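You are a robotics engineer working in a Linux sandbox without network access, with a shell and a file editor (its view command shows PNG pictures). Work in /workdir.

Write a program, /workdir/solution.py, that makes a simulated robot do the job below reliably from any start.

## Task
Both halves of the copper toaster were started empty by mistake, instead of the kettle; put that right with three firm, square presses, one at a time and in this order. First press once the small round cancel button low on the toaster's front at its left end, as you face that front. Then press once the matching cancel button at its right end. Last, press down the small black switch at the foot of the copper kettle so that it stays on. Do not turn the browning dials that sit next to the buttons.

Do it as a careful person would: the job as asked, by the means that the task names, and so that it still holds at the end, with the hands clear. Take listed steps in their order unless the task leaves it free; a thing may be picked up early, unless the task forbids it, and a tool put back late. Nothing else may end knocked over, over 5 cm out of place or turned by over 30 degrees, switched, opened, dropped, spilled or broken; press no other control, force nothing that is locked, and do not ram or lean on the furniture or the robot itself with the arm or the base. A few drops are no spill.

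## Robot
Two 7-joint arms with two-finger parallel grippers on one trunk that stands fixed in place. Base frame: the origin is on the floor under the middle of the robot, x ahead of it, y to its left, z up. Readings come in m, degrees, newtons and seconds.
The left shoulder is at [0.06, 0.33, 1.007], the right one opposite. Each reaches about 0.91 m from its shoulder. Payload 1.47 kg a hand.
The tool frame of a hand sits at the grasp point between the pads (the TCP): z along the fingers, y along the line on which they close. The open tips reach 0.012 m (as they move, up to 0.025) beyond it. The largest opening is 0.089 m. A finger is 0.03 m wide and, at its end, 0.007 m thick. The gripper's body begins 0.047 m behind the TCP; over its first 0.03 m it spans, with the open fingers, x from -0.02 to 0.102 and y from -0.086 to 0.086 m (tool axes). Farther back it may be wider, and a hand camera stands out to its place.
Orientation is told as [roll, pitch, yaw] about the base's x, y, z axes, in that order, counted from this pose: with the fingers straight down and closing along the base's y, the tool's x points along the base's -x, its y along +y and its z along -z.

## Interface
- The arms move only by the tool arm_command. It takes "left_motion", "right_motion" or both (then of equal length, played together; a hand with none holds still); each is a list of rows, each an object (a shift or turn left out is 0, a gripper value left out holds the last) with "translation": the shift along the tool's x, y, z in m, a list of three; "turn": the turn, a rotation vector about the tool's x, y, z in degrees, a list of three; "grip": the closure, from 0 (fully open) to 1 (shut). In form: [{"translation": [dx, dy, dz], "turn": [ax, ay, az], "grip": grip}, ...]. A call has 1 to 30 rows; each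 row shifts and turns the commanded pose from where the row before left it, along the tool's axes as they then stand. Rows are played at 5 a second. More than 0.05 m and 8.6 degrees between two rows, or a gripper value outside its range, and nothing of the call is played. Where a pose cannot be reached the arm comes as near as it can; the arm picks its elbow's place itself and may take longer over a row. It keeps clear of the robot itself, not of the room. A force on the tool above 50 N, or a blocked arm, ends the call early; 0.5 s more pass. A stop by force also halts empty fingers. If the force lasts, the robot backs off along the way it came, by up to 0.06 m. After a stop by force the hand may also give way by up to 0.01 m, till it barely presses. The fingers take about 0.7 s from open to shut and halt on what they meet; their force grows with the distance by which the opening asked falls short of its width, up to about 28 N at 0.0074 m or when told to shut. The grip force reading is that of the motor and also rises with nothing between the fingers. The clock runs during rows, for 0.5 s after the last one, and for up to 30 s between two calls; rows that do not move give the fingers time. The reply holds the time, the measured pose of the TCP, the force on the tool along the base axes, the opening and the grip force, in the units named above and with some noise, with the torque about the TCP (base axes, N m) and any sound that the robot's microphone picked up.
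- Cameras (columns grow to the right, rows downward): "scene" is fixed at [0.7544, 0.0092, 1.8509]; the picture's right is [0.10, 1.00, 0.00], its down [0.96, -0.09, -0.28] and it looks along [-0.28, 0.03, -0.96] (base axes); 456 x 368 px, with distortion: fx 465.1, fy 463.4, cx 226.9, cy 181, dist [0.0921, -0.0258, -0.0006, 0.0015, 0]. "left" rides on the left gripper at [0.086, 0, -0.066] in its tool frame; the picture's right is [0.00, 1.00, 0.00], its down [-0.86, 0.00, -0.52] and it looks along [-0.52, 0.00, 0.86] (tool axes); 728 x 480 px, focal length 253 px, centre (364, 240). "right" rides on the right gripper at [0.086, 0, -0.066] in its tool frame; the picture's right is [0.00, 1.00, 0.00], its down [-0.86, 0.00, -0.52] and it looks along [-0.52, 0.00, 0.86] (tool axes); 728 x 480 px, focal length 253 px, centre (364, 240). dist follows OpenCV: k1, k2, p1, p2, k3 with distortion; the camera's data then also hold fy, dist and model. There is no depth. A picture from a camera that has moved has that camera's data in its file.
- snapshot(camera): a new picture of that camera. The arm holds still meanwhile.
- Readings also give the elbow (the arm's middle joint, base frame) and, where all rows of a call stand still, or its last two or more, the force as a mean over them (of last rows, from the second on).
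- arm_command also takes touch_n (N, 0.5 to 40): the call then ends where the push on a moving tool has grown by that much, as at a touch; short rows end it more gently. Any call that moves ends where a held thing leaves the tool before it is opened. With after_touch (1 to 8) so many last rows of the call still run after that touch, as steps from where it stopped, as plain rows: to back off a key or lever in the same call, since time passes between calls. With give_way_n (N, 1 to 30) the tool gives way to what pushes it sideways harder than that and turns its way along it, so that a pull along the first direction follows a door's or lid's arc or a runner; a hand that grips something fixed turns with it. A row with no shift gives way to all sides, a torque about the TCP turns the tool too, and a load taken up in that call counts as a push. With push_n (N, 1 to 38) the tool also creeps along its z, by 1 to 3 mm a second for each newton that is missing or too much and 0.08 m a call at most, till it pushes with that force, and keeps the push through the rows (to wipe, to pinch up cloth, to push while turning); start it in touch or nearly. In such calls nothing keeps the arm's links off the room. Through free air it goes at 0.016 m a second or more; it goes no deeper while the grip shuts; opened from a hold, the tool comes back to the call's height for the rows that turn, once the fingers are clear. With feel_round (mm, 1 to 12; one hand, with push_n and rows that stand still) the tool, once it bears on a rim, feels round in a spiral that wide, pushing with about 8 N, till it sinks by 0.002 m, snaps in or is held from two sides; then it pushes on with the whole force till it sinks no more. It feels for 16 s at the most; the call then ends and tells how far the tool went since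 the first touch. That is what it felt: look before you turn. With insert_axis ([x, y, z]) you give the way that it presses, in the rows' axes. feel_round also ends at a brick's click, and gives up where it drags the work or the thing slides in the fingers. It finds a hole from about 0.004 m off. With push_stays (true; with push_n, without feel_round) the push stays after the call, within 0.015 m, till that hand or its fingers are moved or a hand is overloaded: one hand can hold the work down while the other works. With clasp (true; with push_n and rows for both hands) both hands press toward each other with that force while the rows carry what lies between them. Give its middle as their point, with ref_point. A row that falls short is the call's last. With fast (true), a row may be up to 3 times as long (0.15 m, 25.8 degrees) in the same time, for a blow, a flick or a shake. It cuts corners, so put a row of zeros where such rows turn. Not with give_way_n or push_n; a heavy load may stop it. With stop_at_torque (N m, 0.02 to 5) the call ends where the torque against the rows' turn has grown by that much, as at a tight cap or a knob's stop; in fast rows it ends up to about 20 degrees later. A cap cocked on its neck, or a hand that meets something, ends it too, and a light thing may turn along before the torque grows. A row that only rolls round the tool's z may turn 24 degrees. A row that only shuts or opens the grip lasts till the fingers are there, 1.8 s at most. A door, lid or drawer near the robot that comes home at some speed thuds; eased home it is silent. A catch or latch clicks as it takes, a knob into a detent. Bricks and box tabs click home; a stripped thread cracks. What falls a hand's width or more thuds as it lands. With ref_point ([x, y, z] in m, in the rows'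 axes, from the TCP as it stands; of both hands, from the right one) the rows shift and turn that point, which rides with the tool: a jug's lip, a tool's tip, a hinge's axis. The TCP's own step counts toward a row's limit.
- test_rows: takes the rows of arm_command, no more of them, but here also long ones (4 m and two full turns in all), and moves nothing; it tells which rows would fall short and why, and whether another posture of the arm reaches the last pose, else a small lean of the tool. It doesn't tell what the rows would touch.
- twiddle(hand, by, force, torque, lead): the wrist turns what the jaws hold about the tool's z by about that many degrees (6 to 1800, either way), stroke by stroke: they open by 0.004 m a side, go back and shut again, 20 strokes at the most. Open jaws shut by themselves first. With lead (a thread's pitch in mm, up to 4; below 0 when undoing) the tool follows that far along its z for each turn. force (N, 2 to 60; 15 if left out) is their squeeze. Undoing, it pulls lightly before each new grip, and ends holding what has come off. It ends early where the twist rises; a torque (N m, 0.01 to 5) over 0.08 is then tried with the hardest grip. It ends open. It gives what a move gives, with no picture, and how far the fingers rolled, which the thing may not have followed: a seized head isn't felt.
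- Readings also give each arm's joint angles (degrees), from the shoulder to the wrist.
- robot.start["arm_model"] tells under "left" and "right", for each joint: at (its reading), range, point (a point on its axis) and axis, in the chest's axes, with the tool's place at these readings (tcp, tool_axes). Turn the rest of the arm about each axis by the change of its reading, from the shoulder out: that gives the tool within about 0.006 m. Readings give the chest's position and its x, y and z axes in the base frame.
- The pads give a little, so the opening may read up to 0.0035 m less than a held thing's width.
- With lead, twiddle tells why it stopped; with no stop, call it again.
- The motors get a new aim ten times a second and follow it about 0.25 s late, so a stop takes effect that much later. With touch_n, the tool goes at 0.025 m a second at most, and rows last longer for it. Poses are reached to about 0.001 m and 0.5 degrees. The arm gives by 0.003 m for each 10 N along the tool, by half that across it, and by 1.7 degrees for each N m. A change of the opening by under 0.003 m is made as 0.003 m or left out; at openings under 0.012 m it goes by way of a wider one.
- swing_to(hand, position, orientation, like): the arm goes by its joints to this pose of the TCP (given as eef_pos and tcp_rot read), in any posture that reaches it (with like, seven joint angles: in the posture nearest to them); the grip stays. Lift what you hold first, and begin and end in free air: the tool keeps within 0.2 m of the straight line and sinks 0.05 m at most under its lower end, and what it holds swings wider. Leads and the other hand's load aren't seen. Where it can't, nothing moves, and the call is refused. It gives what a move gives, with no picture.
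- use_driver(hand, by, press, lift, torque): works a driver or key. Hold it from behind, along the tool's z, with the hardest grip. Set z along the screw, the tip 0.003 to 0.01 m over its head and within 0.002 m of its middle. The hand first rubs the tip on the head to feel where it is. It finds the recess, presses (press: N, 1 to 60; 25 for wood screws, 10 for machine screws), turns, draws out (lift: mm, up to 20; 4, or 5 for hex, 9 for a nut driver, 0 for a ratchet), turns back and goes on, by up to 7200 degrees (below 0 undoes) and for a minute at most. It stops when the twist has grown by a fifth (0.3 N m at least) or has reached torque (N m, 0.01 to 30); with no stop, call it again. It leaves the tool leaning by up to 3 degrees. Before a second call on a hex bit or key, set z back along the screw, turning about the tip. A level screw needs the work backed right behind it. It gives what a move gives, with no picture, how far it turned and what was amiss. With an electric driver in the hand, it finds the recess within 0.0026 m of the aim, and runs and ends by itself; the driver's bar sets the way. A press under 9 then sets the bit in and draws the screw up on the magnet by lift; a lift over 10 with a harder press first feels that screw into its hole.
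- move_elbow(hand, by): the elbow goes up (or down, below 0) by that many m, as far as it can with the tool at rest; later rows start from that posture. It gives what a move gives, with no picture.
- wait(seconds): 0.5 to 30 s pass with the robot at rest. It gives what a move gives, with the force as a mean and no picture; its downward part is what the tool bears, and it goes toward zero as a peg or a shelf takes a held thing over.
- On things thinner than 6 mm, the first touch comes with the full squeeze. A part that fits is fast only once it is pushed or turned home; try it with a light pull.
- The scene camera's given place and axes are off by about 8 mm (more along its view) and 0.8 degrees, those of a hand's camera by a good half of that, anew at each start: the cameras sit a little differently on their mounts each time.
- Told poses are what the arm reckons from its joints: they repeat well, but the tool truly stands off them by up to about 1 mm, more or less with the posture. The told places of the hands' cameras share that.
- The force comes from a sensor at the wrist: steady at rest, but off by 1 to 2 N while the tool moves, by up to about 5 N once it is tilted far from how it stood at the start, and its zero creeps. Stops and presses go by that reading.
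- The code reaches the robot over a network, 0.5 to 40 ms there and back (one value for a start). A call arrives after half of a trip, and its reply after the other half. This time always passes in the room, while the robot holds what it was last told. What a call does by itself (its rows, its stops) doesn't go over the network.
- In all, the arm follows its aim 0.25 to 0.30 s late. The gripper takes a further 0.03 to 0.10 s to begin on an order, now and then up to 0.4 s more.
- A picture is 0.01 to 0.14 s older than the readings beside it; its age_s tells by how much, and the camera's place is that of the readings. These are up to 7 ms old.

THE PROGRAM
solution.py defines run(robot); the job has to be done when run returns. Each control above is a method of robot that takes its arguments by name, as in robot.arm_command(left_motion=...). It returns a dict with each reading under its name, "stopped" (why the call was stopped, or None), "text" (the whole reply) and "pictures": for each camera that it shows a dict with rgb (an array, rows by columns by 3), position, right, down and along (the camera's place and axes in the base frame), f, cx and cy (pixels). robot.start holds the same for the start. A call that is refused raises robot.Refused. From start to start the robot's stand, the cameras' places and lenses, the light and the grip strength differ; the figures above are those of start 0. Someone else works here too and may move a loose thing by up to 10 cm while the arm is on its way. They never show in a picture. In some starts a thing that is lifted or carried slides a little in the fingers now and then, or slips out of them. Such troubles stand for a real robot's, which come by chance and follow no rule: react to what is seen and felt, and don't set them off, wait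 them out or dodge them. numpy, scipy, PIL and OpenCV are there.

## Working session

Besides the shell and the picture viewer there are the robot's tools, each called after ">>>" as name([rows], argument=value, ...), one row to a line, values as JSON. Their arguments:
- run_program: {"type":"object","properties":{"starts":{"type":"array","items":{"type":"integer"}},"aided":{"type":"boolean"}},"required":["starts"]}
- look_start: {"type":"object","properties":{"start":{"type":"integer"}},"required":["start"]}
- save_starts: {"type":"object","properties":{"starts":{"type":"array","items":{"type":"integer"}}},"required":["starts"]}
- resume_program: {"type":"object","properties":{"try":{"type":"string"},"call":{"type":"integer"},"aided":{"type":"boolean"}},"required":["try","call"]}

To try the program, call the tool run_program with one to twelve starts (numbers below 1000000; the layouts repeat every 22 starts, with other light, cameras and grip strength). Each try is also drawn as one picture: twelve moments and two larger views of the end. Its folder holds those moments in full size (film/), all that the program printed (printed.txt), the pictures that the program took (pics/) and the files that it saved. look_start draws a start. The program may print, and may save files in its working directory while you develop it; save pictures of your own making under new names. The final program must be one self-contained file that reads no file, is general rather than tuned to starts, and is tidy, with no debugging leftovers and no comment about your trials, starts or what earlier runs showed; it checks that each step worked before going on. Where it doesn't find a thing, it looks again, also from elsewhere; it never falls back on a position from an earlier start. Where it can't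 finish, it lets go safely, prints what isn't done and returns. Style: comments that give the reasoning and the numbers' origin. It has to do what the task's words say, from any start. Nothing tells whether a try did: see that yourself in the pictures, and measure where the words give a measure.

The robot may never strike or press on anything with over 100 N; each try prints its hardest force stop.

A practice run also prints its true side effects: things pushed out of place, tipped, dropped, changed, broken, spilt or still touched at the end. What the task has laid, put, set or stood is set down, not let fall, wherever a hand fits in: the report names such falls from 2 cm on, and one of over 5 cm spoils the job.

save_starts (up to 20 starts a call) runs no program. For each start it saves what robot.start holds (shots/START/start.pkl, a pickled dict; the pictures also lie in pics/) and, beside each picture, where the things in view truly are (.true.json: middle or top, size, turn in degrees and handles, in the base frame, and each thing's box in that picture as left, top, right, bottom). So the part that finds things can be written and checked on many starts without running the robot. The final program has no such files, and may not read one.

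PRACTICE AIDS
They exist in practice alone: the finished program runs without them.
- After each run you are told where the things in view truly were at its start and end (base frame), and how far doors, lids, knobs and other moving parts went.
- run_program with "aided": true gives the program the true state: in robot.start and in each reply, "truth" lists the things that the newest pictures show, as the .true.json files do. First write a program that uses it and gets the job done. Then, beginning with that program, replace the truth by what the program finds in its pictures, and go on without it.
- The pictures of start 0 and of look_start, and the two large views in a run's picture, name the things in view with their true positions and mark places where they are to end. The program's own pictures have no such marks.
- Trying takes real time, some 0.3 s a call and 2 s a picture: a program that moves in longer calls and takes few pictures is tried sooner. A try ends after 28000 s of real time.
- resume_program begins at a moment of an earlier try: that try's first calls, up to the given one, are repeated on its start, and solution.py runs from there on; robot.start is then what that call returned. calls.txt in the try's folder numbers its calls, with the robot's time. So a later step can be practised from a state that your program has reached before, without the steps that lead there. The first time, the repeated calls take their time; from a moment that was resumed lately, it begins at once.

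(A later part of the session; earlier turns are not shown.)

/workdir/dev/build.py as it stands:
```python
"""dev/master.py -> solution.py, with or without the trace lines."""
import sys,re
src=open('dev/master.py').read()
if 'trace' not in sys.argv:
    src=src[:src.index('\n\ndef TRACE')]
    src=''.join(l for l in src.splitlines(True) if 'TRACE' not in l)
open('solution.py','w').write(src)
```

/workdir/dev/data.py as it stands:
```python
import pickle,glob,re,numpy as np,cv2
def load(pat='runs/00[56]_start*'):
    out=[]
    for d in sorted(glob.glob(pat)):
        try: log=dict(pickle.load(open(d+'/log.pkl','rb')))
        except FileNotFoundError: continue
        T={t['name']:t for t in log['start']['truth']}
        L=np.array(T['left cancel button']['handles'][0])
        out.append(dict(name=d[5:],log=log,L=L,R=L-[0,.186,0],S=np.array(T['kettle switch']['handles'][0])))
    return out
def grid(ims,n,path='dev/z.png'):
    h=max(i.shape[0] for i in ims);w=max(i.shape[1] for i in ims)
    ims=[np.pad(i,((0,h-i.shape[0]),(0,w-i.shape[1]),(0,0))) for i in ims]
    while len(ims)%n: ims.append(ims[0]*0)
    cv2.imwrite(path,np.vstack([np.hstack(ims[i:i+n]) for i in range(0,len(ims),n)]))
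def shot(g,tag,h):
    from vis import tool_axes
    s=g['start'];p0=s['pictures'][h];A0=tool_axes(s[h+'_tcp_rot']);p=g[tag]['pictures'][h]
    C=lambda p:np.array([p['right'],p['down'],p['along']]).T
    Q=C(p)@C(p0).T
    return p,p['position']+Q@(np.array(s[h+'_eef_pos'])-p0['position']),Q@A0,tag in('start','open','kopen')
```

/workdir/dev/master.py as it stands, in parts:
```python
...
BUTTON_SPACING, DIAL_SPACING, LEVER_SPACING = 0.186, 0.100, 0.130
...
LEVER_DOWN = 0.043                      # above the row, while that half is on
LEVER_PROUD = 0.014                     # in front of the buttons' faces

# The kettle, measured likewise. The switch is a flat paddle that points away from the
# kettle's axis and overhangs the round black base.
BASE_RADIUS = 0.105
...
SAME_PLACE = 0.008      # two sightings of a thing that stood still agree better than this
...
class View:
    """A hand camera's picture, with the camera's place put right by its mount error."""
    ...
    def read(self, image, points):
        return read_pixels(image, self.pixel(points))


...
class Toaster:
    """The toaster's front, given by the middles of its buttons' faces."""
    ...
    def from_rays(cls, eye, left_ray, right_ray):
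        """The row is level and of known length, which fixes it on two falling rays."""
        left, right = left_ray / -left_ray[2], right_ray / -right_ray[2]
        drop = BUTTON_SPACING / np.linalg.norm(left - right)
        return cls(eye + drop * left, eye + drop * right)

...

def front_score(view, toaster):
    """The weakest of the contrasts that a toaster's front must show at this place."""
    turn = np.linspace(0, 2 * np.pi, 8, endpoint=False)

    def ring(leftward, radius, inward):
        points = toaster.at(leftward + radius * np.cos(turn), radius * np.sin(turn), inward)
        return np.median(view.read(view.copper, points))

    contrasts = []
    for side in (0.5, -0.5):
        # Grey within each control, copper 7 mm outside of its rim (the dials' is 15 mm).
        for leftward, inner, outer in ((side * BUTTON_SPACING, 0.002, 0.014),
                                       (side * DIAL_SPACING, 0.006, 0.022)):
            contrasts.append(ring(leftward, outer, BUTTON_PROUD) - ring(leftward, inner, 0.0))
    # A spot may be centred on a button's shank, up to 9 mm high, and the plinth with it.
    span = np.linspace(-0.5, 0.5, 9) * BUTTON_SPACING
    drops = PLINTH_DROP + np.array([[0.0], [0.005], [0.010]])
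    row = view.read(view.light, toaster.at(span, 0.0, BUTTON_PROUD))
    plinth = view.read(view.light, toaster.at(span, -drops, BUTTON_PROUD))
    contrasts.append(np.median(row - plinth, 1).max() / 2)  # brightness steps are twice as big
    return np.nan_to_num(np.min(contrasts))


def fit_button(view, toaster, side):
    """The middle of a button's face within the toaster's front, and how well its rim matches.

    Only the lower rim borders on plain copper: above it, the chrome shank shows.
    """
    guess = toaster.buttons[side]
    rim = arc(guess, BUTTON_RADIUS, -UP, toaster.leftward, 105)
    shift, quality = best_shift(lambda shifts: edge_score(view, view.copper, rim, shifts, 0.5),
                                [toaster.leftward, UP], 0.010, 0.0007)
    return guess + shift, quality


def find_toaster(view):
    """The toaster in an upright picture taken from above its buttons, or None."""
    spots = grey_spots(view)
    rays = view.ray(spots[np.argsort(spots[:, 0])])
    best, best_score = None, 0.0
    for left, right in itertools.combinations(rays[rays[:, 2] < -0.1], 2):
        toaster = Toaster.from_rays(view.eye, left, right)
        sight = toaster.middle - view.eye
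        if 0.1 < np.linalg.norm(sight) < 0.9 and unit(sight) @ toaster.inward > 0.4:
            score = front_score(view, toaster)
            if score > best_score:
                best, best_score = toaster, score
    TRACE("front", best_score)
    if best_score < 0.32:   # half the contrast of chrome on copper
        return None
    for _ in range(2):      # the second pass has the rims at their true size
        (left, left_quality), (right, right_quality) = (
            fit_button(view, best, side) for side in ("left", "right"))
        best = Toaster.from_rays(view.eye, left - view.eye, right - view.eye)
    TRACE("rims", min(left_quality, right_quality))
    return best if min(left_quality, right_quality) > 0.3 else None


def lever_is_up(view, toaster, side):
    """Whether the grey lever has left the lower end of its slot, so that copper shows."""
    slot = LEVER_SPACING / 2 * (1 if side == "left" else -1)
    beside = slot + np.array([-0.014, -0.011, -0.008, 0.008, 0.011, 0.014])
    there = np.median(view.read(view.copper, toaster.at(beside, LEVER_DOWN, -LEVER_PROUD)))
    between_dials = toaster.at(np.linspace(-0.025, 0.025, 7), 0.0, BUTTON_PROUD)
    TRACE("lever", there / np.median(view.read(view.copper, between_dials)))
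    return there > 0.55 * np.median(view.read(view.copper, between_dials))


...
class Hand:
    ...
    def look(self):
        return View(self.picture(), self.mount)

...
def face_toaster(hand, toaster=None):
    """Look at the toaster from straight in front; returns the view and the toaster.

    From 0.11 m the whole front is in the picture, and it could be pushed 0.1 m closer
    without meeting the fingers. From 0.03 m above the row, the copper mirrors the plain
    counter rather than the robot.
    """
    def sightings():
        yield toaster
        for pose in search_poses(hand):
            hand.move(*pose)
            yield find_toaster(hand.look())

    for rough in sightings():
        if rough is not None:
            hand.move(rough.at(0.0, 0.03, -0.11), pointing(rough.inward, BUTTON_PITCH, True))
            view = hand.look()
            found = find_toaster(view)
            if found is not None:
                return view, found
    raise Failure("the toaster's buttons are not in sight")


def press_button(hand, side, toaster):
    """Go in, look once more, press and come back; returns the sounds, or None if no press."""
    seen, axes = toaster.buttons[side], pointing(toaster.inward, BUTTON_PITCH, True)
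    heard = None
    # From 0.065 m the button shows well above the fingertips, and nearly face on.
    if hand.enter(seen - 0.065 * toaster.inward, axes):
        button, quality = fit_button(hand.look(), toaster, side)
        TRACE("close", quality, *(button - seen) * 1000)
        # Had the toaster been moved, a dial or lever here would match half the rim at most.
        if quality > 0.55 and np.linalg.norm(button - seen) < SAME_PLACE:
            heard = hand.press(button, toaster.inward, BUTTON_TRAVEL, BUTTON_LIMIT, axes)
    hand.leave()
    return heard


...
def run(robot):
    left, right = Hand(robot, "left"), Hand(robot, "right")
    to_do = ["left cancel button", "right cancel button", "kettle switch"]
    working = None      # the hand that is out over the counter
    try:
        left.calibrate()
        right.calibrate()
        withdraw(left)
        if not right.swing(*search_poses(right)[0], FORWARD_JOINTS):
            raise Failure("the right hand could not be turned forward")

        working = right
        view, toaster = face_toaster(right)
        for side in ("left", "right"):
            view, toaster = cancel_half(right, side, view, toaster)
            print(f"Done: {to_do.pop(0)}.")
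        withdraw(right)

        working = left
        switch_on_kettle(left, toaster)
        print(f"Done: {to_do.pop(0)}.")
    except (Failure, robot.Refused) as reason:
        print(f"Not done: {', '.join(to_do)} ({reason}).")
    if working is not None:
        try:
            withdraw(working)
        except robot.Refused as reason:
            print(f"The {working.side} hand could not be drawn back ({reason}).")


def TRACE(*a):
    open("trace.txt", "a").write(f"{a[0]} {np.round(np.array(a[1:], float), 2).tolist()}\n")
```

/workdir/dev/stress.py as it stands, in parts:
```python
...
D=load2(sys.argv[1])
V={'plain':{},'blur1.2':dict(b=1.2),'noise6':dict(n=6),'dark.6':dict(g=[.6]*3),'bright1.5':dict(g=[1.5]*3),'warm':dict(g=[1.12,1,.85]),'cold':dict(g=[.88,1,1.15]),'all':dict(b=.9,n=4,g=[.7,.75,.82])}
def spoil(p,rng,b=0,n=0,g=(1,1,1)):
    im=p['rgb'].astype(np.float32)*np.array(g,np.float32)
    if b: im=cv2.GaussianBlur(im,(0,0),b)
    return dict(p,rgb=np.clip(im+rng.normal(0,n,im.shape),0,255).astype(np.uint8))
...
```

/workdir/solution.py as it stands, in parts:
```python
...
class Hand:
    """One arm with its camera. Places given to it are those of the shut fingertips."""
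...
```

```bash
cd /workdir; python3 - <<'E'
p='dev/master.py';s=open(p).read()
def rep(a,b):
    global s
    assert s.count(a)==1,(s.count(a),a)
    s=s.replace(a,b)
rep('''LEVER_PROUD = 0.014                     # in front of the buttons' faces
''','''LEVER_PROUD = 0.014                     # in front of the buttons' faces
SIDES = {"left": 0.5, "right": -0.5}    # as one faces the front, in units of those spacings
LEAST_CONTRAST = 0.32                   # half that of chrome on copper
''')
rep('''def front_score(view, toaster):
    """The weakest of the contrasts that a toaster's front must show at this place."""''','''def front_score(view, toaster, sides):
    """The weakest of the contrasts that these halves of a front must show at this place."""''')
rep('''    for side in (0.5, -0.5):
''','''    for side in sides:
''')
rep('''((side * BUTTON_SPACING, 0.002, 0.014),
                                       (side * DIAL_SPACING, 0.006, 0.022)):''','''((SIDES[side] * BUTTON_SPACING, 0.002, 0.014),
                                       (SIDES[side] * DIAL_SPACING, 0.006, 0.022)):''')
rep("score = front_score(view, toaster)\n","score = front_score(view, toaster, SIDES)\n")
rep("    if best_score < 0.32:   # half the contrast of chrome on copper\n","    if best_score < LEAST_CONTRAST:\n")
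rep('''        (left, left_quality), (right, right_quality) = (
            fit_button(view, best, side) for side in ("left", "right"))
        best = Toaster.from_rays(view.eye, left - view.eye, right - view.eye)
    TRACE("rims", min(left_quality, right_quality))
    return best if min(left_quality, right_quality) > 0.3 else None
''','''        left, right = (fit_button(view, best, side) for side in SIDES)
        if left is None or right is None:
            return None
        best = Toaster.from_rays(view.eye, left - view.eye, right - view.eye)
    return best
''')
rep('''    """The middle of a button's face within the toaster's front, and how well its rim matches.
''','''    """The middle of a button's face, sought within the plane of the front, or None.
''')
rep('''    return guess + shift, quality''','''    TRACE("rims", quality, *shift * 1000)
    return guess + shift if quality > 0.35 else None    # half of what a sharp rim gives''')
rep('''    slot = LEVER_SPACING / 2 * (1 if side == "left" else -1)
    beside = slot + np.array(''','''    beside = SIDES[side] * LEVER_SPACING + np.array(''')
rep('''        button, quality = fit_button(hand.look(), toaster, side)
        TRACE("close", quality, *(button - seen) * 1000)
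        # Had the toaster been moved, a dial or lever here would match half the rim at most.
        if quality > 0.55 and np.linalg.norm(button - seen) < SAME_PLACE:
''','''        view = hand.look()
        button = fit_button(view, toaster, side)
        TRACE("close", front_score(view, toaster, [side]))
        # Had the toaster been moved, a dial could pass for the button by its rim alone.
        if (button is not None and np.linalg.norm(button - seen) < SAME_PLACE
                and front_score(view, toaster, [side]) > LEAST_CONTRAST):
''')
rep('''        for side in ("left", "right"):
            view, toaster = cancel''','''        for side in ("left", "right"):
            view, toaster = cancel''')
open(p,'w').write(s)
E
python3 dev/build.py trace
cat > dev/t9.py <<'E'
import sys;sys.path.insert(0,'dev');sys.path.insert(0,'.');sys.argv=['','runs/00[78]*']
from stress import *
TT=[{s:find_toaster(View(d['P']['right'][m],d['M']['right'])) for s,m in(('left',3),('right',5))} for d in D]
for name in V:
    Q=[]
    for i,d in enumerate(D):
        rng=np.random.default_rng(i);sp=lambda h,k:View(spoil(d['P'][h][k],rng,**V[name]),d['M'][h])
        for s,c in(('left',4),('right',6)):
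            v=sp('right',c);T=TT[i][s]
            Q.append([front_score(v,Toaster(T.buttons['left']+e,T.buttons['right']+e),[s]) for e in np.array([[0,0,0],[0,.002,0],[0,-.002,0],[0,0,.002],[0,0,-.002]])])
    print(name,np.min(Q,0),flush=True)
F=[]
for d in D[:6]:
    for s,c in(('left',4),('right',6)):
        v=View(d['P']['right'][c],d['M']['right'])
        for dx in np.arange(-.06,.11,.005):
            for dy in np.arange(-.1,.11,.005):
                if np.hypot(dx,dy)<.02: continue
                T=Toaster(d['L']+[dx,dy,0],d['R']+[dx,dy,0]);F.append([front_score(v,T,[s]),dx,dy,s=='left'])
F=np.array(F);print(len(F),(F[:,0]>.32).sum(),F[np.argsort(-F[:,0])[:6]])
E
timeout 570 python3 dev/t9.py
```

```text
plain [0.59 0.59 0.6  0.57 0.59]
blur1.2 [0.6  0.6  0.59 0.57 0.6 ]
noise6 [0.61 0.58 0.59 0.58 0.59]
dark.6 [0.56 0.55 0.56 0.54 0.56]
bright1.5 [0.61 0.62 0.62 0.56 0.62]
warm [0.59 0.59 0.59 0.57 0.59]
cold [0.59 0.6  0.6  0.57 0.6 ]
all [0.58 0.57 0.56 0.57 0.55]
16572 1 [[ 0.41  0.02 -0.    1.  ]
 [ 0.31  0.01  0.04  1.  ]
 [ 0.28  0.02  0.01  1.  ]
 [ 0.28  0.02  0.01  0.  ]
 [ 0.27  0.02  0.01  1.  ]
 [ 0.26  0.01  0.04  1.  ]]
```

```bash
cd /workdir; python3 dev/build.py trace; cat > dev/inject.py <<'E'


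# ---- fault injection (development only)
def _fail(name, which):
    real, n = globals()[name], [0]
    def f(*a):
        n[0] += 1
        r = real(*a)
        TRACE(f"call {name} {n[0]} {'found' if r is not None else 'NONE'} {'hidden' if n[0] in which else ''}")
        return None if n[0] in which else r
    globals()[name] = f
_fail("find_mount", (1, 2, 4, 5))
_fail("find_toaster", (1, 2, 3))
_fail("find_switch", (1, 2, 3, 5, 6))
_press, _n = Hand.press, [0]
def press(self, target, *a):
    _n[0] += 1
    if _n[0] == 1:
        target = target + [0.030, 0.0, 0.022]   # aimed too deep, at bare copper above the button
        target = target + [0, 0.010, 0]
    r = _press(self, target, *a)
    TRACE(f"call press {r!r}")
    return r
Hand.press = press
E
cat dev/inject.py >> solution.py; python3 -c "import solution"
```

```text
(no output)
```

>>> run_program(starts=[110,111,101], aided=true)

```text
start 110: the program ran to its end; ended at 172 s after 91 calls; force stops 1, the hardest at 56 N; side effects: none; picture: runs/009_start110/film.png
truly, at the start (base frame, m): left cancel button middle [0.761, 0.058, 0.965], slid to -0.0 (shut 0.0, open 0.003); right cancel button middle [0.761, -0.128, 0.965], slid to -0.0 (shut 0.0, open 0.003); kettle switch middle [0.674, 0.154, 0.949], turned to 0.0 degrees (shut 0.0, open 14.0); kettle lid middle [0.752, 0.25, 1.088], turned to -0.0 degrees (shut 0.0, open 105.0); kettle middle [0.746, 0.256, 1.063], turned -50.0 degrees
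truly, at the end (base frame, m): left cancel button middle [0.763, 0.06, 0.965], slid to -0.0 (shut 0.0, open 0.003); right cancel button middle [0.761, -0.126, 0.965], slid to -0.0 (shut 0.0, open 0.003); kettle switch middle [0.674, 0.154, 0.949], turned to 0.0 degrees (shut 0.0, open 14.0); right browning dial middle [0.758, -0.083, 0.965], turned to 100.0 degrees (shut 0.0, open 250.0); left browning dial middle [0.759, 0.017, 0.965], turned to 100.0 degrees (shut 0.0, open 250.0); kettle lid middle [0.752, 0.25, 1.088], turned to -0.0 degrees (shut 0.0, open 105.0); kettle middle [0.746, 0.256, 1.063], turned -50.0 degrees; right toaster lever middle [0.853, -0.099, 1.029], slid to -0.0 (shut 0.0, open 0.068); left toaster lever middle [0.854, 0.031, 1.029], slid to -0.0 (shut 0.0, open 0.068)
truly, parts that move: left cancel button slides from 0 (shut) to 3 (open) mm: -0 at the start, -0 to 3 on the way, -0 at the end; right cancel button slides from 0 (shut) to 3 (open) mm: -0 at the start, -0 to 3 on the way, -0 at the end; kettle switch turns from 0 (shut) to 14 (open) degrees: 0 at the start, 0 to 0 on the way, 0 at the end; kettle lid turns from 0 (shut) to 105 (open) degrees: -0 at the start, -0 to -0 on the way, -0 at the end; right browning dial turns from 0 (shut) to 250 (open) degrees: 100 at the start, 100 to 100 on the way, 100 at the end; left browning dial turns from 0 (shut) to 250 (open) degrees: 100 at the start, 100 to 100 on the way, 100 at the end; right toaster lever slides from 0 (shut) to 68 (open) mm: 67.3 at the start, -0 to 67.5 on the way, -0 at the end; left toaster lever slides from 0 (shut) to 68 (open) mm: 67.3 at the start, -0 to 67.3 on the way, -0 at the end
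Done: left cancel button.
Done: right cancel button.
Not done: kettle switch (the kettle's switch was not found, or its lamp did not stay lit).

start 111: the program ran to its end; ended at 172 s after 90 calls; force stops 0; side effects: none; picture: runs/009_start111/film.png
truly, at the start (base frame, m): left cancel button middle [0.711, 0.108, 0.965], slid to -0.0 (shut 0.0, open 0.003); right cancel button middle [0.711, -0.078, 0.965], slid to -0.0 (shut 0.0, open 0.003); kettle switch middle [0.624, 0.204, 0.949], turned to 0.0 degrees (shut 0.0, open 14.0); right browning dial middle [0.707, -0.035, 0.965], turned to 100.0 degrees (shut 0.0, open 250.0); kettle lid middle [0.702, 0.3, 1.088], turned to -0.0 degrees (shut 0.0, open 105.0); left browning dial middle [0.707, 0.065, 0.965], turned to 100.0 degrees (shut 0.0, open 250.0); kettle middle [0.696, 0.306, 1.063], turned -50.0 degrees
truly, at the end (base frame, m): left cancel button middle [0.712, 0.109, 0.965], slid to -0.0 (shut 0.0, open 0.003); right cancel button middle [0.711, -0.077, 0.965], slid to -0.0 (shut 0.0, open 0.003); kettle switch middle [0.624, 0.204, 0.949], turned to 0.0 degrees (shut 0.0, open 14.0); right browning dial middle [0.708, -0.034, 0.965], turned to 100.0 degrees (shut 0.0, open 250.0); left browning dial middle [0.708, 0.066, 0.965], turned to 100.0 degrees (shut 0.0, open 250.0); kettle lid middle [0.702, 0.3, 1.088], turned to -0.0 degrees (shut 0.0, open 105.0); right toaster lever middle [0.802, -0.05, 1.029], slid to -0.0 (shut 0.0, open 0.068); kettle middle [0.696, 0.306, 1.063], turned -50.0 degrees; left toaster lever middle [0.803, 0.08, 1.029], slid to -0.0 (shut 0.0, open 0.068); toaster middle [0.845, 0.015, 1.007], turned -90.0 degrees; kettle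 base middle [0.705, 0.3, 0.921], turned 8.0 degrees
truly, parts that move: left cancel button slides from 0 (shut) to 3 (open) mm: -0 at the start, -0 to 3 on the way, -0 at the end; right cancel button slides from 0 (shut) to 3 (open) mm: -0 at the start, -0 to 3 on the way, -0 at the end; kettle switch turns from 0 (shut) to 14 (open) degrees: 0 at the start, 0 to 0 on the way, 0 at the end; right browning dial turns from 0 (shut) to 250 (open) degrees: 100 at the start, 100 to 100 on the way, 100 at the end; kettle lid turns from 0 (shut) to 105 (open) degrees: -0 at the start, -0 to -0 on the way, -0 at the end; left browning dial turns from 0 (shut) to 250 (open) degrees: 100 at the start, 100 to 100 on the way, 100 at the end; right toaster lever slides from 0 (shut) to 68 (open) mm: 67.3 at the start, -0 to 67.5 on the way, -0 at the end; left toaster lever slides from 0 (shut) to 68 (open) mm: 67.3 at the start, -0 to 67.3 on the way, -0 at the end
Done: left cancel button.
Done: right cancel button.
Not done: kettle switch (the kettle's switch was not found, or its lamp did not stay lit).

start 101: the program ran to its end; ended at 168 s after 90 calls; force stops 1, the hardest at 66 N; side effects: none; picture: runs/009_start101/film.png
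truly, at the start (base frame, m): left cancel button middle [0.711, 0.058, 0.965], slid to -0.0 (shut 0.0, open 0.003); right cancel button middle [0.711, -0.128, 0.965], slid to -0.0 (shut 0.0, open 0.003); kettle switch middle [0.624, 0.154, 0.949], turned to 0.0 degrees (shut 0.0, open 14.0)
truly, at the end (base frame, m): left cancel button middle [0.712, 0.059, 0.965], slid to -0.0 (shut 0.0, open 0.003); right cancel button middle [0.711, -0.127, 0.965], slid to -0.0 (shut 0.0, open 0.003); kettle switch middle [0.624, 0.154, 0.949], turned to 0.0 degrees (shut 0.0, open 14.0); right browning dial middle [0.708, -0.084, 0.965], turned to 100.0 degrees (shut 0.0, open 250.0); left browning dial middle [0.708, 0.016, 0.965], turned to 100.0 degrees (shut 0.0, open 250.0); kettle lid middle [0.702, 0.25, 1.088], turned to -0.0 degrees (shut 0.0, open 105.0); kettle middle [0.696, 0.256, 1.063], turned -50.0 degrees; right toaster lever middle [0.802, -0.1, 1.029], slid to -0.0 (shut 0.0, open 0.068); left toaster lever middle [0.803, 0.03, 1.029], slid to -0.0 (shut 0.0, open 0.068); toaster middle [0.846, -0.035, 1.007], turned -90.0 degrees; kettle base middle [0.705, 0.25, 0.921], turned 8.0 degrees
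truly, parts that move: left cancel button slides from 0 (shut) to 3 (open) mm: -0 at the start, -0 to 3 on the way, -0 at the end; right cancel button slides from 0 (shut) to 3 (open) mm: -0 at the start, -0 to 3 on the way, -0 at the end; kettle switch turns from 0 (shut) to 14 (open) degrees: 0 at the start, 0 to 0 on the way, 0 at the end; kettle lid turns from 0 (shut) to 105 (open) degrees: -0 at the start, -0 to -0 on the way, -0 at the end; left browning dial turns from 0 (shut) to 250 (open) degrees: 100 at the start, 100 to 100 on the way, 100 at the end; right browning dial turns from 0 (shut) to 250 (open) degrees: 100 at the start, 100 to 100 on the way, 100 at the end; right toaster lever slides from 0 (shut) to 68 (open) mm: 67.3 at the start, -0 to 67.5 on the way, -0 at the end; left toaster lever slides from 0 (shut) to 68 (open) mm: 67.3 at the start, -0 to 67.3 on the way, -0 at the end
Done: left cancel button.
Done: right cancel button.
Not done: kettle switch (the kettle's switch was not found, or its lamp did not stay lit).
```

```bash
cd /workdir; grep -v -E '^(rims|push)' runs/009_start101/trace.txt | cut -c1-220; echo; for s in 110 111; do echo == $s; grep -E '^(short|call find_sw|kettle|call press)' runs/009_start$s/trace.txt | cut -c1-220; done
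```

```text
mount [0.5]
call find_mount 1 found hidden []
mount [0.52]
call find_mount 2 found hidden []
mount [0.55]
call find_mount 3 found  []
mount [0.52]
call find_mount 4 found hidden []
mount [0.49]
call find_mount 5 found hidden []
mount [0.44]
call find_mount 6 found  []
front [0.58]
call find_toaster 1 found hidden []
front [0.59]
call find_toaster 2 found hidden []
front [0.67]
call find_toaster 3 found hidden []
front [0.65]
call find_toaster 4 found  []
front [0.6]
call find_toaster 5 found  []
lever [-0.05]
close [0.77]
short stopped in row 17 (right hand): the force on the tool changed by as much as was asked; the commanded pose now lies on the row's line, as far along as the tool got [-13.61, -1.72, -1.85, 0.28]
call press None []
front [0.58]
call find_toaster 6 found  []
lever [0.9]
close [0.74]
heard click [711.3, 59.01, 966.2]
call press ' click   ' []
front [0.58]
call find_toaster 7 found  []
lever [0.92]
lever [0.65]
short None [0.35, -1.63, 1.24, 0.11]
close [0.6]
heard click [709.61, -126.85, 967.26]
call press ' click    ' []
front [0.58]
call find_toaster 8 found  []
lever [0.64]
short None [0.82, -1.9, -0.74, 0.61]
kettle [0.73, 0.87, 0.81]
switch [0.62]
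call find_switch 1 found hidden []
kettle [0.69, 0.74, 0.64]
switch [0.74]
call find_switch 2 found hidden []
kettle [0.76, 0.93, 0.76]
switch [0.69]
call find_switch 3 found hidden []
kettle [0.59, 0.67, 0.59]
switch [0.8]
call find_switch 4 found  []
kettle [0.68, 0.69, 0.5]
switch [0.79]
call find_switch 5 found hidden []
kettle [0.75, 0.82, 0.86]
switch [0.7]
call find_switch 6 found hidden []
short stopped in row 9 (left hand): the force on the tool passed its limit at 66 N (the readings are from after the stop); the commanded pose is now the measured one [-18.98, -19.48, 23.98, 5.59]
short stopped in row 2 (left hand): the force on the tool changed by as much as was asked; the commanded pose now lies on the row's line, as far along as the tool got [-117.63, 29.98, 53.48, 5.08]

== 110
short stopped in row 18 (right hand): the force on the tool changed by as much as was asked; the commanded pose now lies on the row's line, as far along as the tool got [-12.37, -1.09, -3.06, 0.41]
call press None []
call press '  click, pop    ' []
call press ' click   ' []
kettle [0.82, 0.95, 0.89]
call find_switch 1 found hidden []
kettle [0.7, 0.89, 0.64]
call find_switch 2 found hidden []
kettle [0.8, 0.93, 0.84]
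call find_switch 3 found hidden []
kettle [0.71, 0.91, 0.64]
call find_switch 4 found  []
kettle [0.68, 0.81, 0.53]
call find_switch 5 found hidden []
kettle [0.88, 0.88, 0.92]
call find_switch 6 found hidden []
short stopped in row 10 (left hand): the force on the tool passed its limit at 56 N (the readings are from after the stop); the commanded pose is now the measured one [-24.2, -18.96, 22.13, 4.44]
short stopped in row 2 (left hand): the force on the tool changed by as much as was asked; the commanded pose now lies on the row's line, as far along as the tool got [-124.31, 29.27, 51.23, 3.66]
== 111
short stopped in row 17 (right hand): the force on the tool changed by as much as was asked; the commanded pose now lies on the row's line, as far along as the tool got [-12.62, -0.28, -2.23, 0.15]
call press None []
call press ' click, pop    ' []
call press ' click   ' []
kettle [0.8, 0.93, 0.82]
call find_switch 1 found hidden []
kettle [0.77, 0.81, 0.62]
call find_switch 2 found hidden []
kettle [0.83, 0.95, 0.87]
call find_switch 3 found hidden []
kettle [0.7, 0.79, 0.62]
call find_switch 4 found  []
kettle [0.71, 0.72, 0.56]
call find_switch 5 found hidden []
kettle [0.83, 0.93, 0.89]
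call find_switch 6 found hidden []
short None [-5.78, -7.77, 7.09, 3.93]
short stopped in row 2 (left hand): the force on the tool changed by as much as was asked; the commanded pose now lies on the row's line, as far along as the tool got [-108.27, 31.12, 36.59, 4.88]
```

View /workdir/runs/009_start101/film.png

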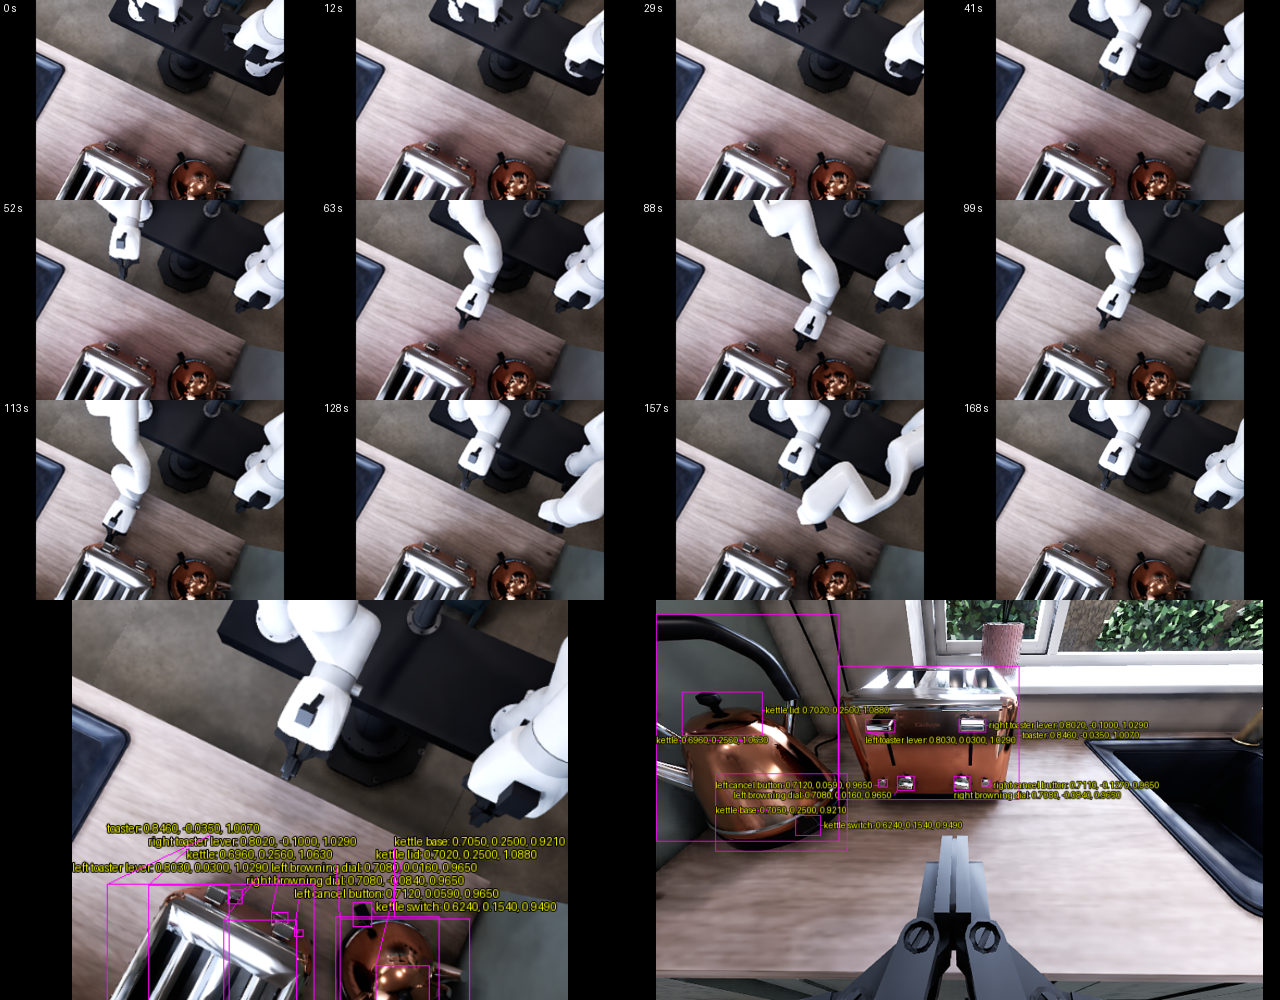

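```bash
cd /workdir; python3 - <<'E'
import sys,glob,re,cv2,numpy as np
sys.path.insert(0,'dev')
from data import grid
ims=[]
for s in(101,110,111):
    d=f'runs/009_start{s}'
    snaps=[l.split()[1] for l in open(d+'/calls.txt') if 'snapshot' in l]
    fs=sorted(f for f in glob.glob(d+'/pics/*.png') if not f.split('/')[-1].startswith('000'))
    L=[(f,t) for f,t in zip(fs,snaps) if 'right' in f][-8:]
    for f,t in L:
        im=cv2.resize(cv2.imread(f)[:330,150:620],None,fx=.6,fy=.6);cv2.putText(im,f'{s} t={t}',(5,190),0,.7,(0,255,0),2);ims.append(im)
grid(ims,4)
E
grep -n push runs/009_start110/trace.txt | head -20; sed -n 28,52p runs/009_start110/calls.txt | tr '\n' ';'
```

```text
57:push [2.0, 1.5, 0.43]
58:push  click, pop [3.0, 2.3, 1.53]
59:push  click, pop [4.0, 3.0, 2.63]
60:push  click, pop [5.0, 4.0, 2.63]
61:push  click, pop [6.0, 7.8, 2.83]
73:push click [2.0, 2.6, 0.83]
74:push click [3.0, 4.5, 1.23]
75:push click [4.0, 7.4, 1.33]
28 32.0 s snapshot;29 36.1 s arm_command;30 42.0 s swing_to;31 43.1 s arm_command;32 43.1 s snapshot;33 48.0 s arm_command;34 48.0 s snapshot;35 53.5 s arm_command;36 53.5 s snapshot;37 59.4 s arm_command;38 59.4 s snapshot;39 65.2 s arm_command;40 65.2 s snapshot;41 73.0 s arm_command;42 73.0 s snapshot;43 77.2 s arm_command;44 78.7 s arm_command;45 80.5 s arm_command;46 81.6 s arm_command;47 81.7 s snapshot;48 90.2 s arm_command;49 90.2 s snapshot;50 93.4 s arm_command;51 96.0 s arm_command;52 96.7 s arm_command;
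```

View /workdir/dev/z.png

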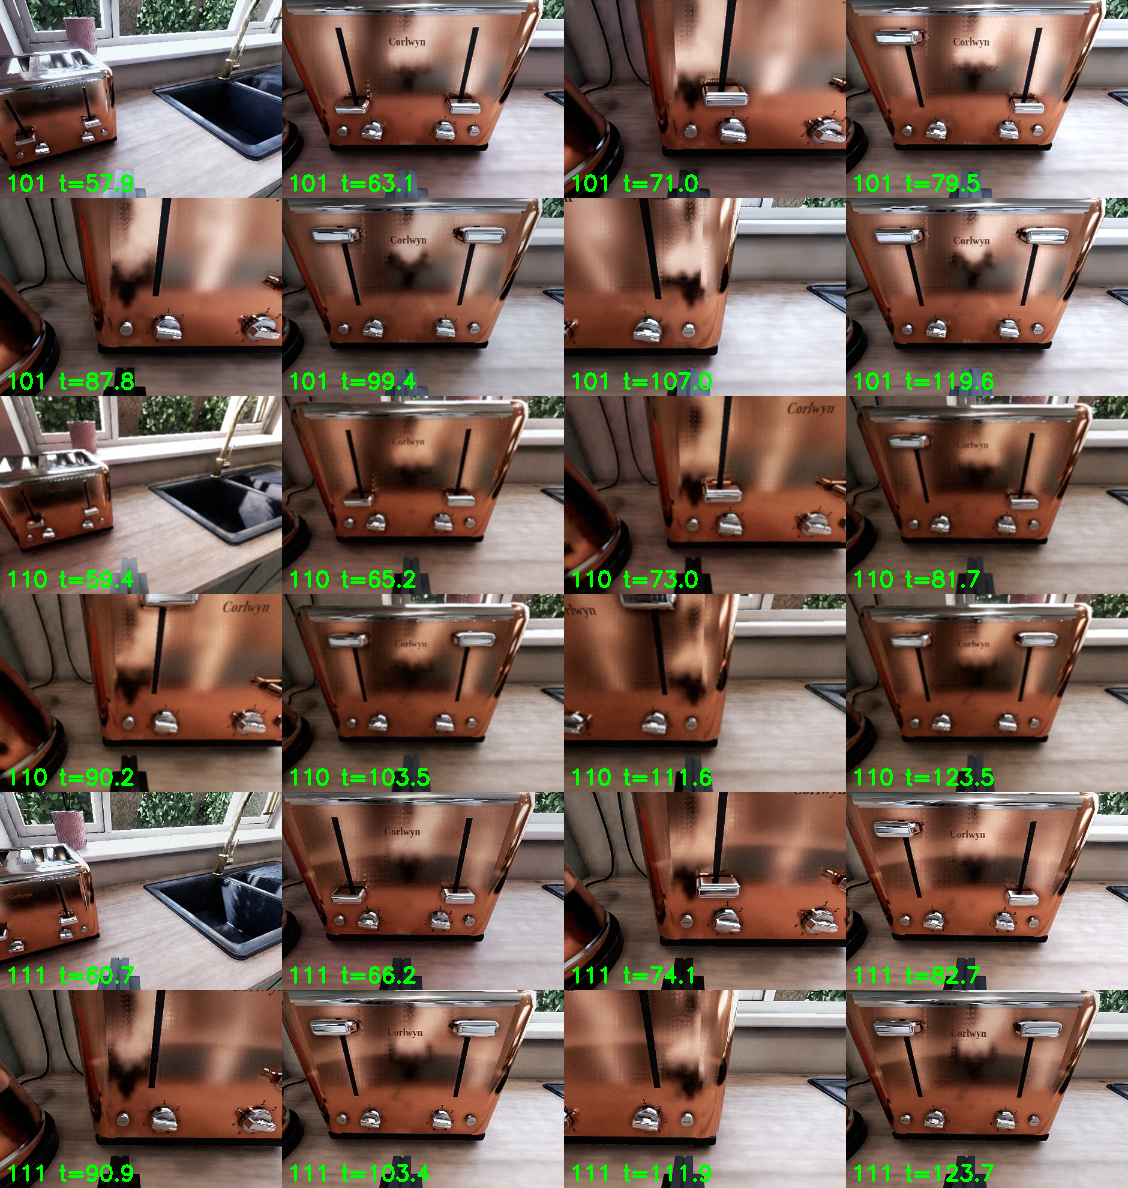

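```bash
cd /workdir; cat > solution.py <<'E'
def run(robot):
    out=[]
    t=0
    while t<125:
        r=robot.wait(seconds=4)
        t=r["time"]
        if r.get("heard"): out.append((t,r["heard"]))
    print(out)
E
```

```text
(no output)
```

>>> run_program(starts=[0,1,2,103], aided=true)

```text
start 0: the program ran to its end; ended at 126 s after 28 calls; force stops 0; side effects: none; picture: runs/010_start0/film.png
truly, at the start (base frame, m): left cancel button middle [0.761, 0.058, 0.965], slid to -0.0 (shut 0.0, open 0.003); right cancel button middle [0.761, -0.128, 0.965], slid to -0.0 (shut 0.0, open 0.003); kettle switch middle [0.674, 0.154, 0.949], turned to 0.0 degrees (shut 0.0, open 14.0); kettle lid middle [0.752, 0.25, 1.088], turned to -0.0 degrees (shut 0.0, open 105.0); right browning dial middle [0.757, -0.085, 0.965], turned to 100.0 degrees (shut 0.0, open 250.0); left browning dial middle [0.757, 0.015, 0.965], turned to 100.0 degrees (shut 0.0, open 250.0); kettle middle [0.746, 0.256, 1.063], turned -50.0 degrees
truly, at the end (base frame, m): left cancel button middle [0.761, 0.058, 0.965], slid to -0.0 (shut 0.0, open 0.003); right cancel button middle [0.761, -0.128, 0.965], slid to -0.0 (shut 0.0, open 0.003); kettle switch middle [0.674, 0.154, 0.949], turned to 0.0 degrees (shut 0.0, open 14.0); kettle lid middle [0.752, 0.25, 1.088], turned to -0.0 degrees (shut 0.0, open 105.0); right browning dial middle [0.757, -0.085, 0.965], turned to 100.0 degrees (shut 0.0, open 250.0); left browning dial middle [0.757, 0.015, 0.965], turned to 100.0 degrees (shut 0.0, open 250.0); kettle middle [0.746, 0.256, 1.063], turned -50.0 degrees
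truly, parts that move: left cancel button slides from 0 (shut) to 3 (open) mm: -0 at the start, -0 to -0 on the way, -0 at the end; right cancel button slides from 0 (shut) to 3 (open) mm: -0 at the start, -0 to -0 on the way, -0 at the end; kettle switch turns from 0 (shut) to 14 (open) degrees: 0 at the start, 0 to 0 on the way, 0 at the end; kettle lid turns from 0 (shut) to 105 (open) degrees: -0 at the start, -0 to -0 on the way, -0 at the end; right browning dial turns from 0 (shut) to 250 (open) degrees: 100 at the start, 100 to 100 on the way, 100 at the end; left browning dial turns from 0 (shut) to 250 (open) degrees: 100 at the start, 100 to 100 on the way, 100 at the end
[(99.3, 'pop, pop')]

start 1: the program ran to its end; ended at 126 s after 28 calls; force stops 0; side effects: none; picture: runs/010_start1/film.png
truly, at the start (base frame, m): left cancel button middle [0.711, 0.108, 0.965], slid to -0.0 (shut 0.0, open 0.003); right cancel button middle [0.711, -0.078, 0.965], slid to -0.0 (shut 0.0, open 0.003); kettle switch middle [0.624, 0.204, 0.949], turned to 0.0 degrees (shut 0.0, open 14.0)
truly, at the end (base frame, m): left cancel button middle [0.711, 0.108, 0.965], slid to -0.0 (shut 0.0, open 0.003); right cancel button middle [0.711, -0.078, 0.965], slid to -0.0 (shut 0.0, open 0.003); kettle switch middle [0.624, 0.204, 0.949], turned to 0.0 degrees (shut 0.0, open 14.0)
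truly, parts that move: left cancel button slides from 0 (shut) to 3 (open) mm: -0 at the start, -0 to -0 on the way, -0 at the end; right cancel button slides from 0 (shut) to 3 (open) mm: -0 at the start, -0 to -0 on the way, -0 at the end; kettle switch turns from 0 (shut) to 14 (open) degrees: 0 at the start, 0 to 0 on the way, 0 at the end
[(99.3, 'pop, pop')]

start 2: the program ran to its end; ended at 127 s after 28 calls; force stops 0; side effects: none; picture: runs/010_start2/film.png
truly, at the start (base frame, m): left cancel button middle [0.711, 0.058, 0.965], slid to -0.0 (shut 0.0, open 0.003); right cancel button middle [0.711, -0.128, 0.965], slid to -0.0 (shut 0.0, open 0.003); kettle switch middle [0.624, 0.154, 0.949], turned to 0.0 degrees (shut 0.0, open 14.0); right browning dial middle [0.707, -0.085, 0.965], turned to 100.0 degrees (shut 0.0, open 250.0); left browning dial middle [0.707, 0.015, 0.965], turned to 100.0 degrees (shut 0.0, open 250.0); kettle lid middle [0.702, 0.25, 1.088], turned to -0.0 degrees (shut 0.0, open 105.0)
truly, at the end (base frame, m): left cancel button middle [0.711, 0.058, 0.965], slid to -0.0 (shut 0.0, open 0.003); right cancel button middle [0.711, -0.128, 0.965], slid to -0.0 (shut 0.0, open 0.003); kettle switch middle [0.624, 0.154, 0.949], turned to 0.0 degrees (shut 0.0, open 14.0); right browning dial middle [0.707, -0.085, 0.965], turned to 100.0 degrees (shut 0.0, open 250.0); left browning dial middle [0.707, 0.015, 0.965], turned to 100.0 degrees (shut 0.0, open 250.0); kettle lid middle [0.702, 0.25, 1.088], turned to -0.0 degrees (shut 0.0, open 105.0)
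truly, parts that move: left cancel button slides from 0 (shut) to 3 (open) mm: -0 at the start, -0 to -0 on the way, -0 at the end; right cancel button slides from 0 (shut) to 3 (open) mm: -0 at the start, -0 to -0 on the way, -0 at the end; kettle switch turns from 0 (shut) to 14 (open) degrees: 0 at the start, 0 to 0 on the way, 0 at the end; right browning dial turns from 0 (shut) to 250 (open) degrees: 100 at the start, 100 to 100 on the way, 100 at the end; left browning dial turns from 0 (shut) to 250 (open) degrees: 100 at the start, 100 to 100 on the way, 100 at the end; kettle lid turns from 0 (shut) to 105 (open) degrees: -0 at the start, -0 to -0 on the way, -0 at the end
[(99.7, 'pop, pop')]

start 103: the program ran to its end; ended at 126 s after 28 calls; force stops 0; side effects: none; picture: runs/010_start103/film.png
truly, at the start (base frame, m): left cancel button middle [0.711, 0.058, 0.965], slid to -0.0 (shut 0.0, open 0.003); right cancel button middle [0.711, -0.128, 0.965], slid to -0.0 (shut 0.0, open 0.003); kettle switch middle [0.624, 0.154, 0.949], turned to 0.0 degrees (shut 0.0, open 14.0); right browning dial middle [0.707, -0.085, 0.965], turned to 100.0 degrees (shut 0.0, open 250.0); left browning dial middle [0.707, 0.015, 0.965], turned to 100.0 degrees (shut 0.0, open 250.0)
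truly, at the end (base frame, m): left cancel button middle [0.711, 0.058, 0.965], slid to -0.0 (shut 0.0, open 0.003); right cancel button middle [0.711, -0.128, 0.965], slid to -0.0 (shut 0.0, open 0.003); kettle switch middle [0.624, 0.154, 0.949], turned to 0.0 degrees (shut 0.0, open 14.0); right browning dial middle [0.707, -0.085, 0.965], turned to 100.0 degrees (shut 0.0, open 250.0); left browning dial middle [0.707, 0.015, 0.965], turned to 100.0 degrees (shut 0.0, open 250.0)
truly, parts that move: left cancel button slides from 0 (shut) to 3 (open) mm: -0 at the start, -0 to -0 on the way, -0 at the end; right cancel button slides from 0 (shut) to 3 (open) mm: -0 at the start, -0 to -0 on the way, -0 at the end; kettle switch turns from 0 (shut) to 14 (open) degrees: 0 at the start, 0 to 0 on the way, 0 at the end; right browning dial turns from 0 (shut) to 250 (open) degrees: 100 at the start, 100 to 100 on the way, 100 at the end; left browning dial turns from 0 (shut) to 250 (open) degrees: 100 at the start, 100 to 100 on the way, 100 at the end
[(99.1, 'pop, pop')]
```

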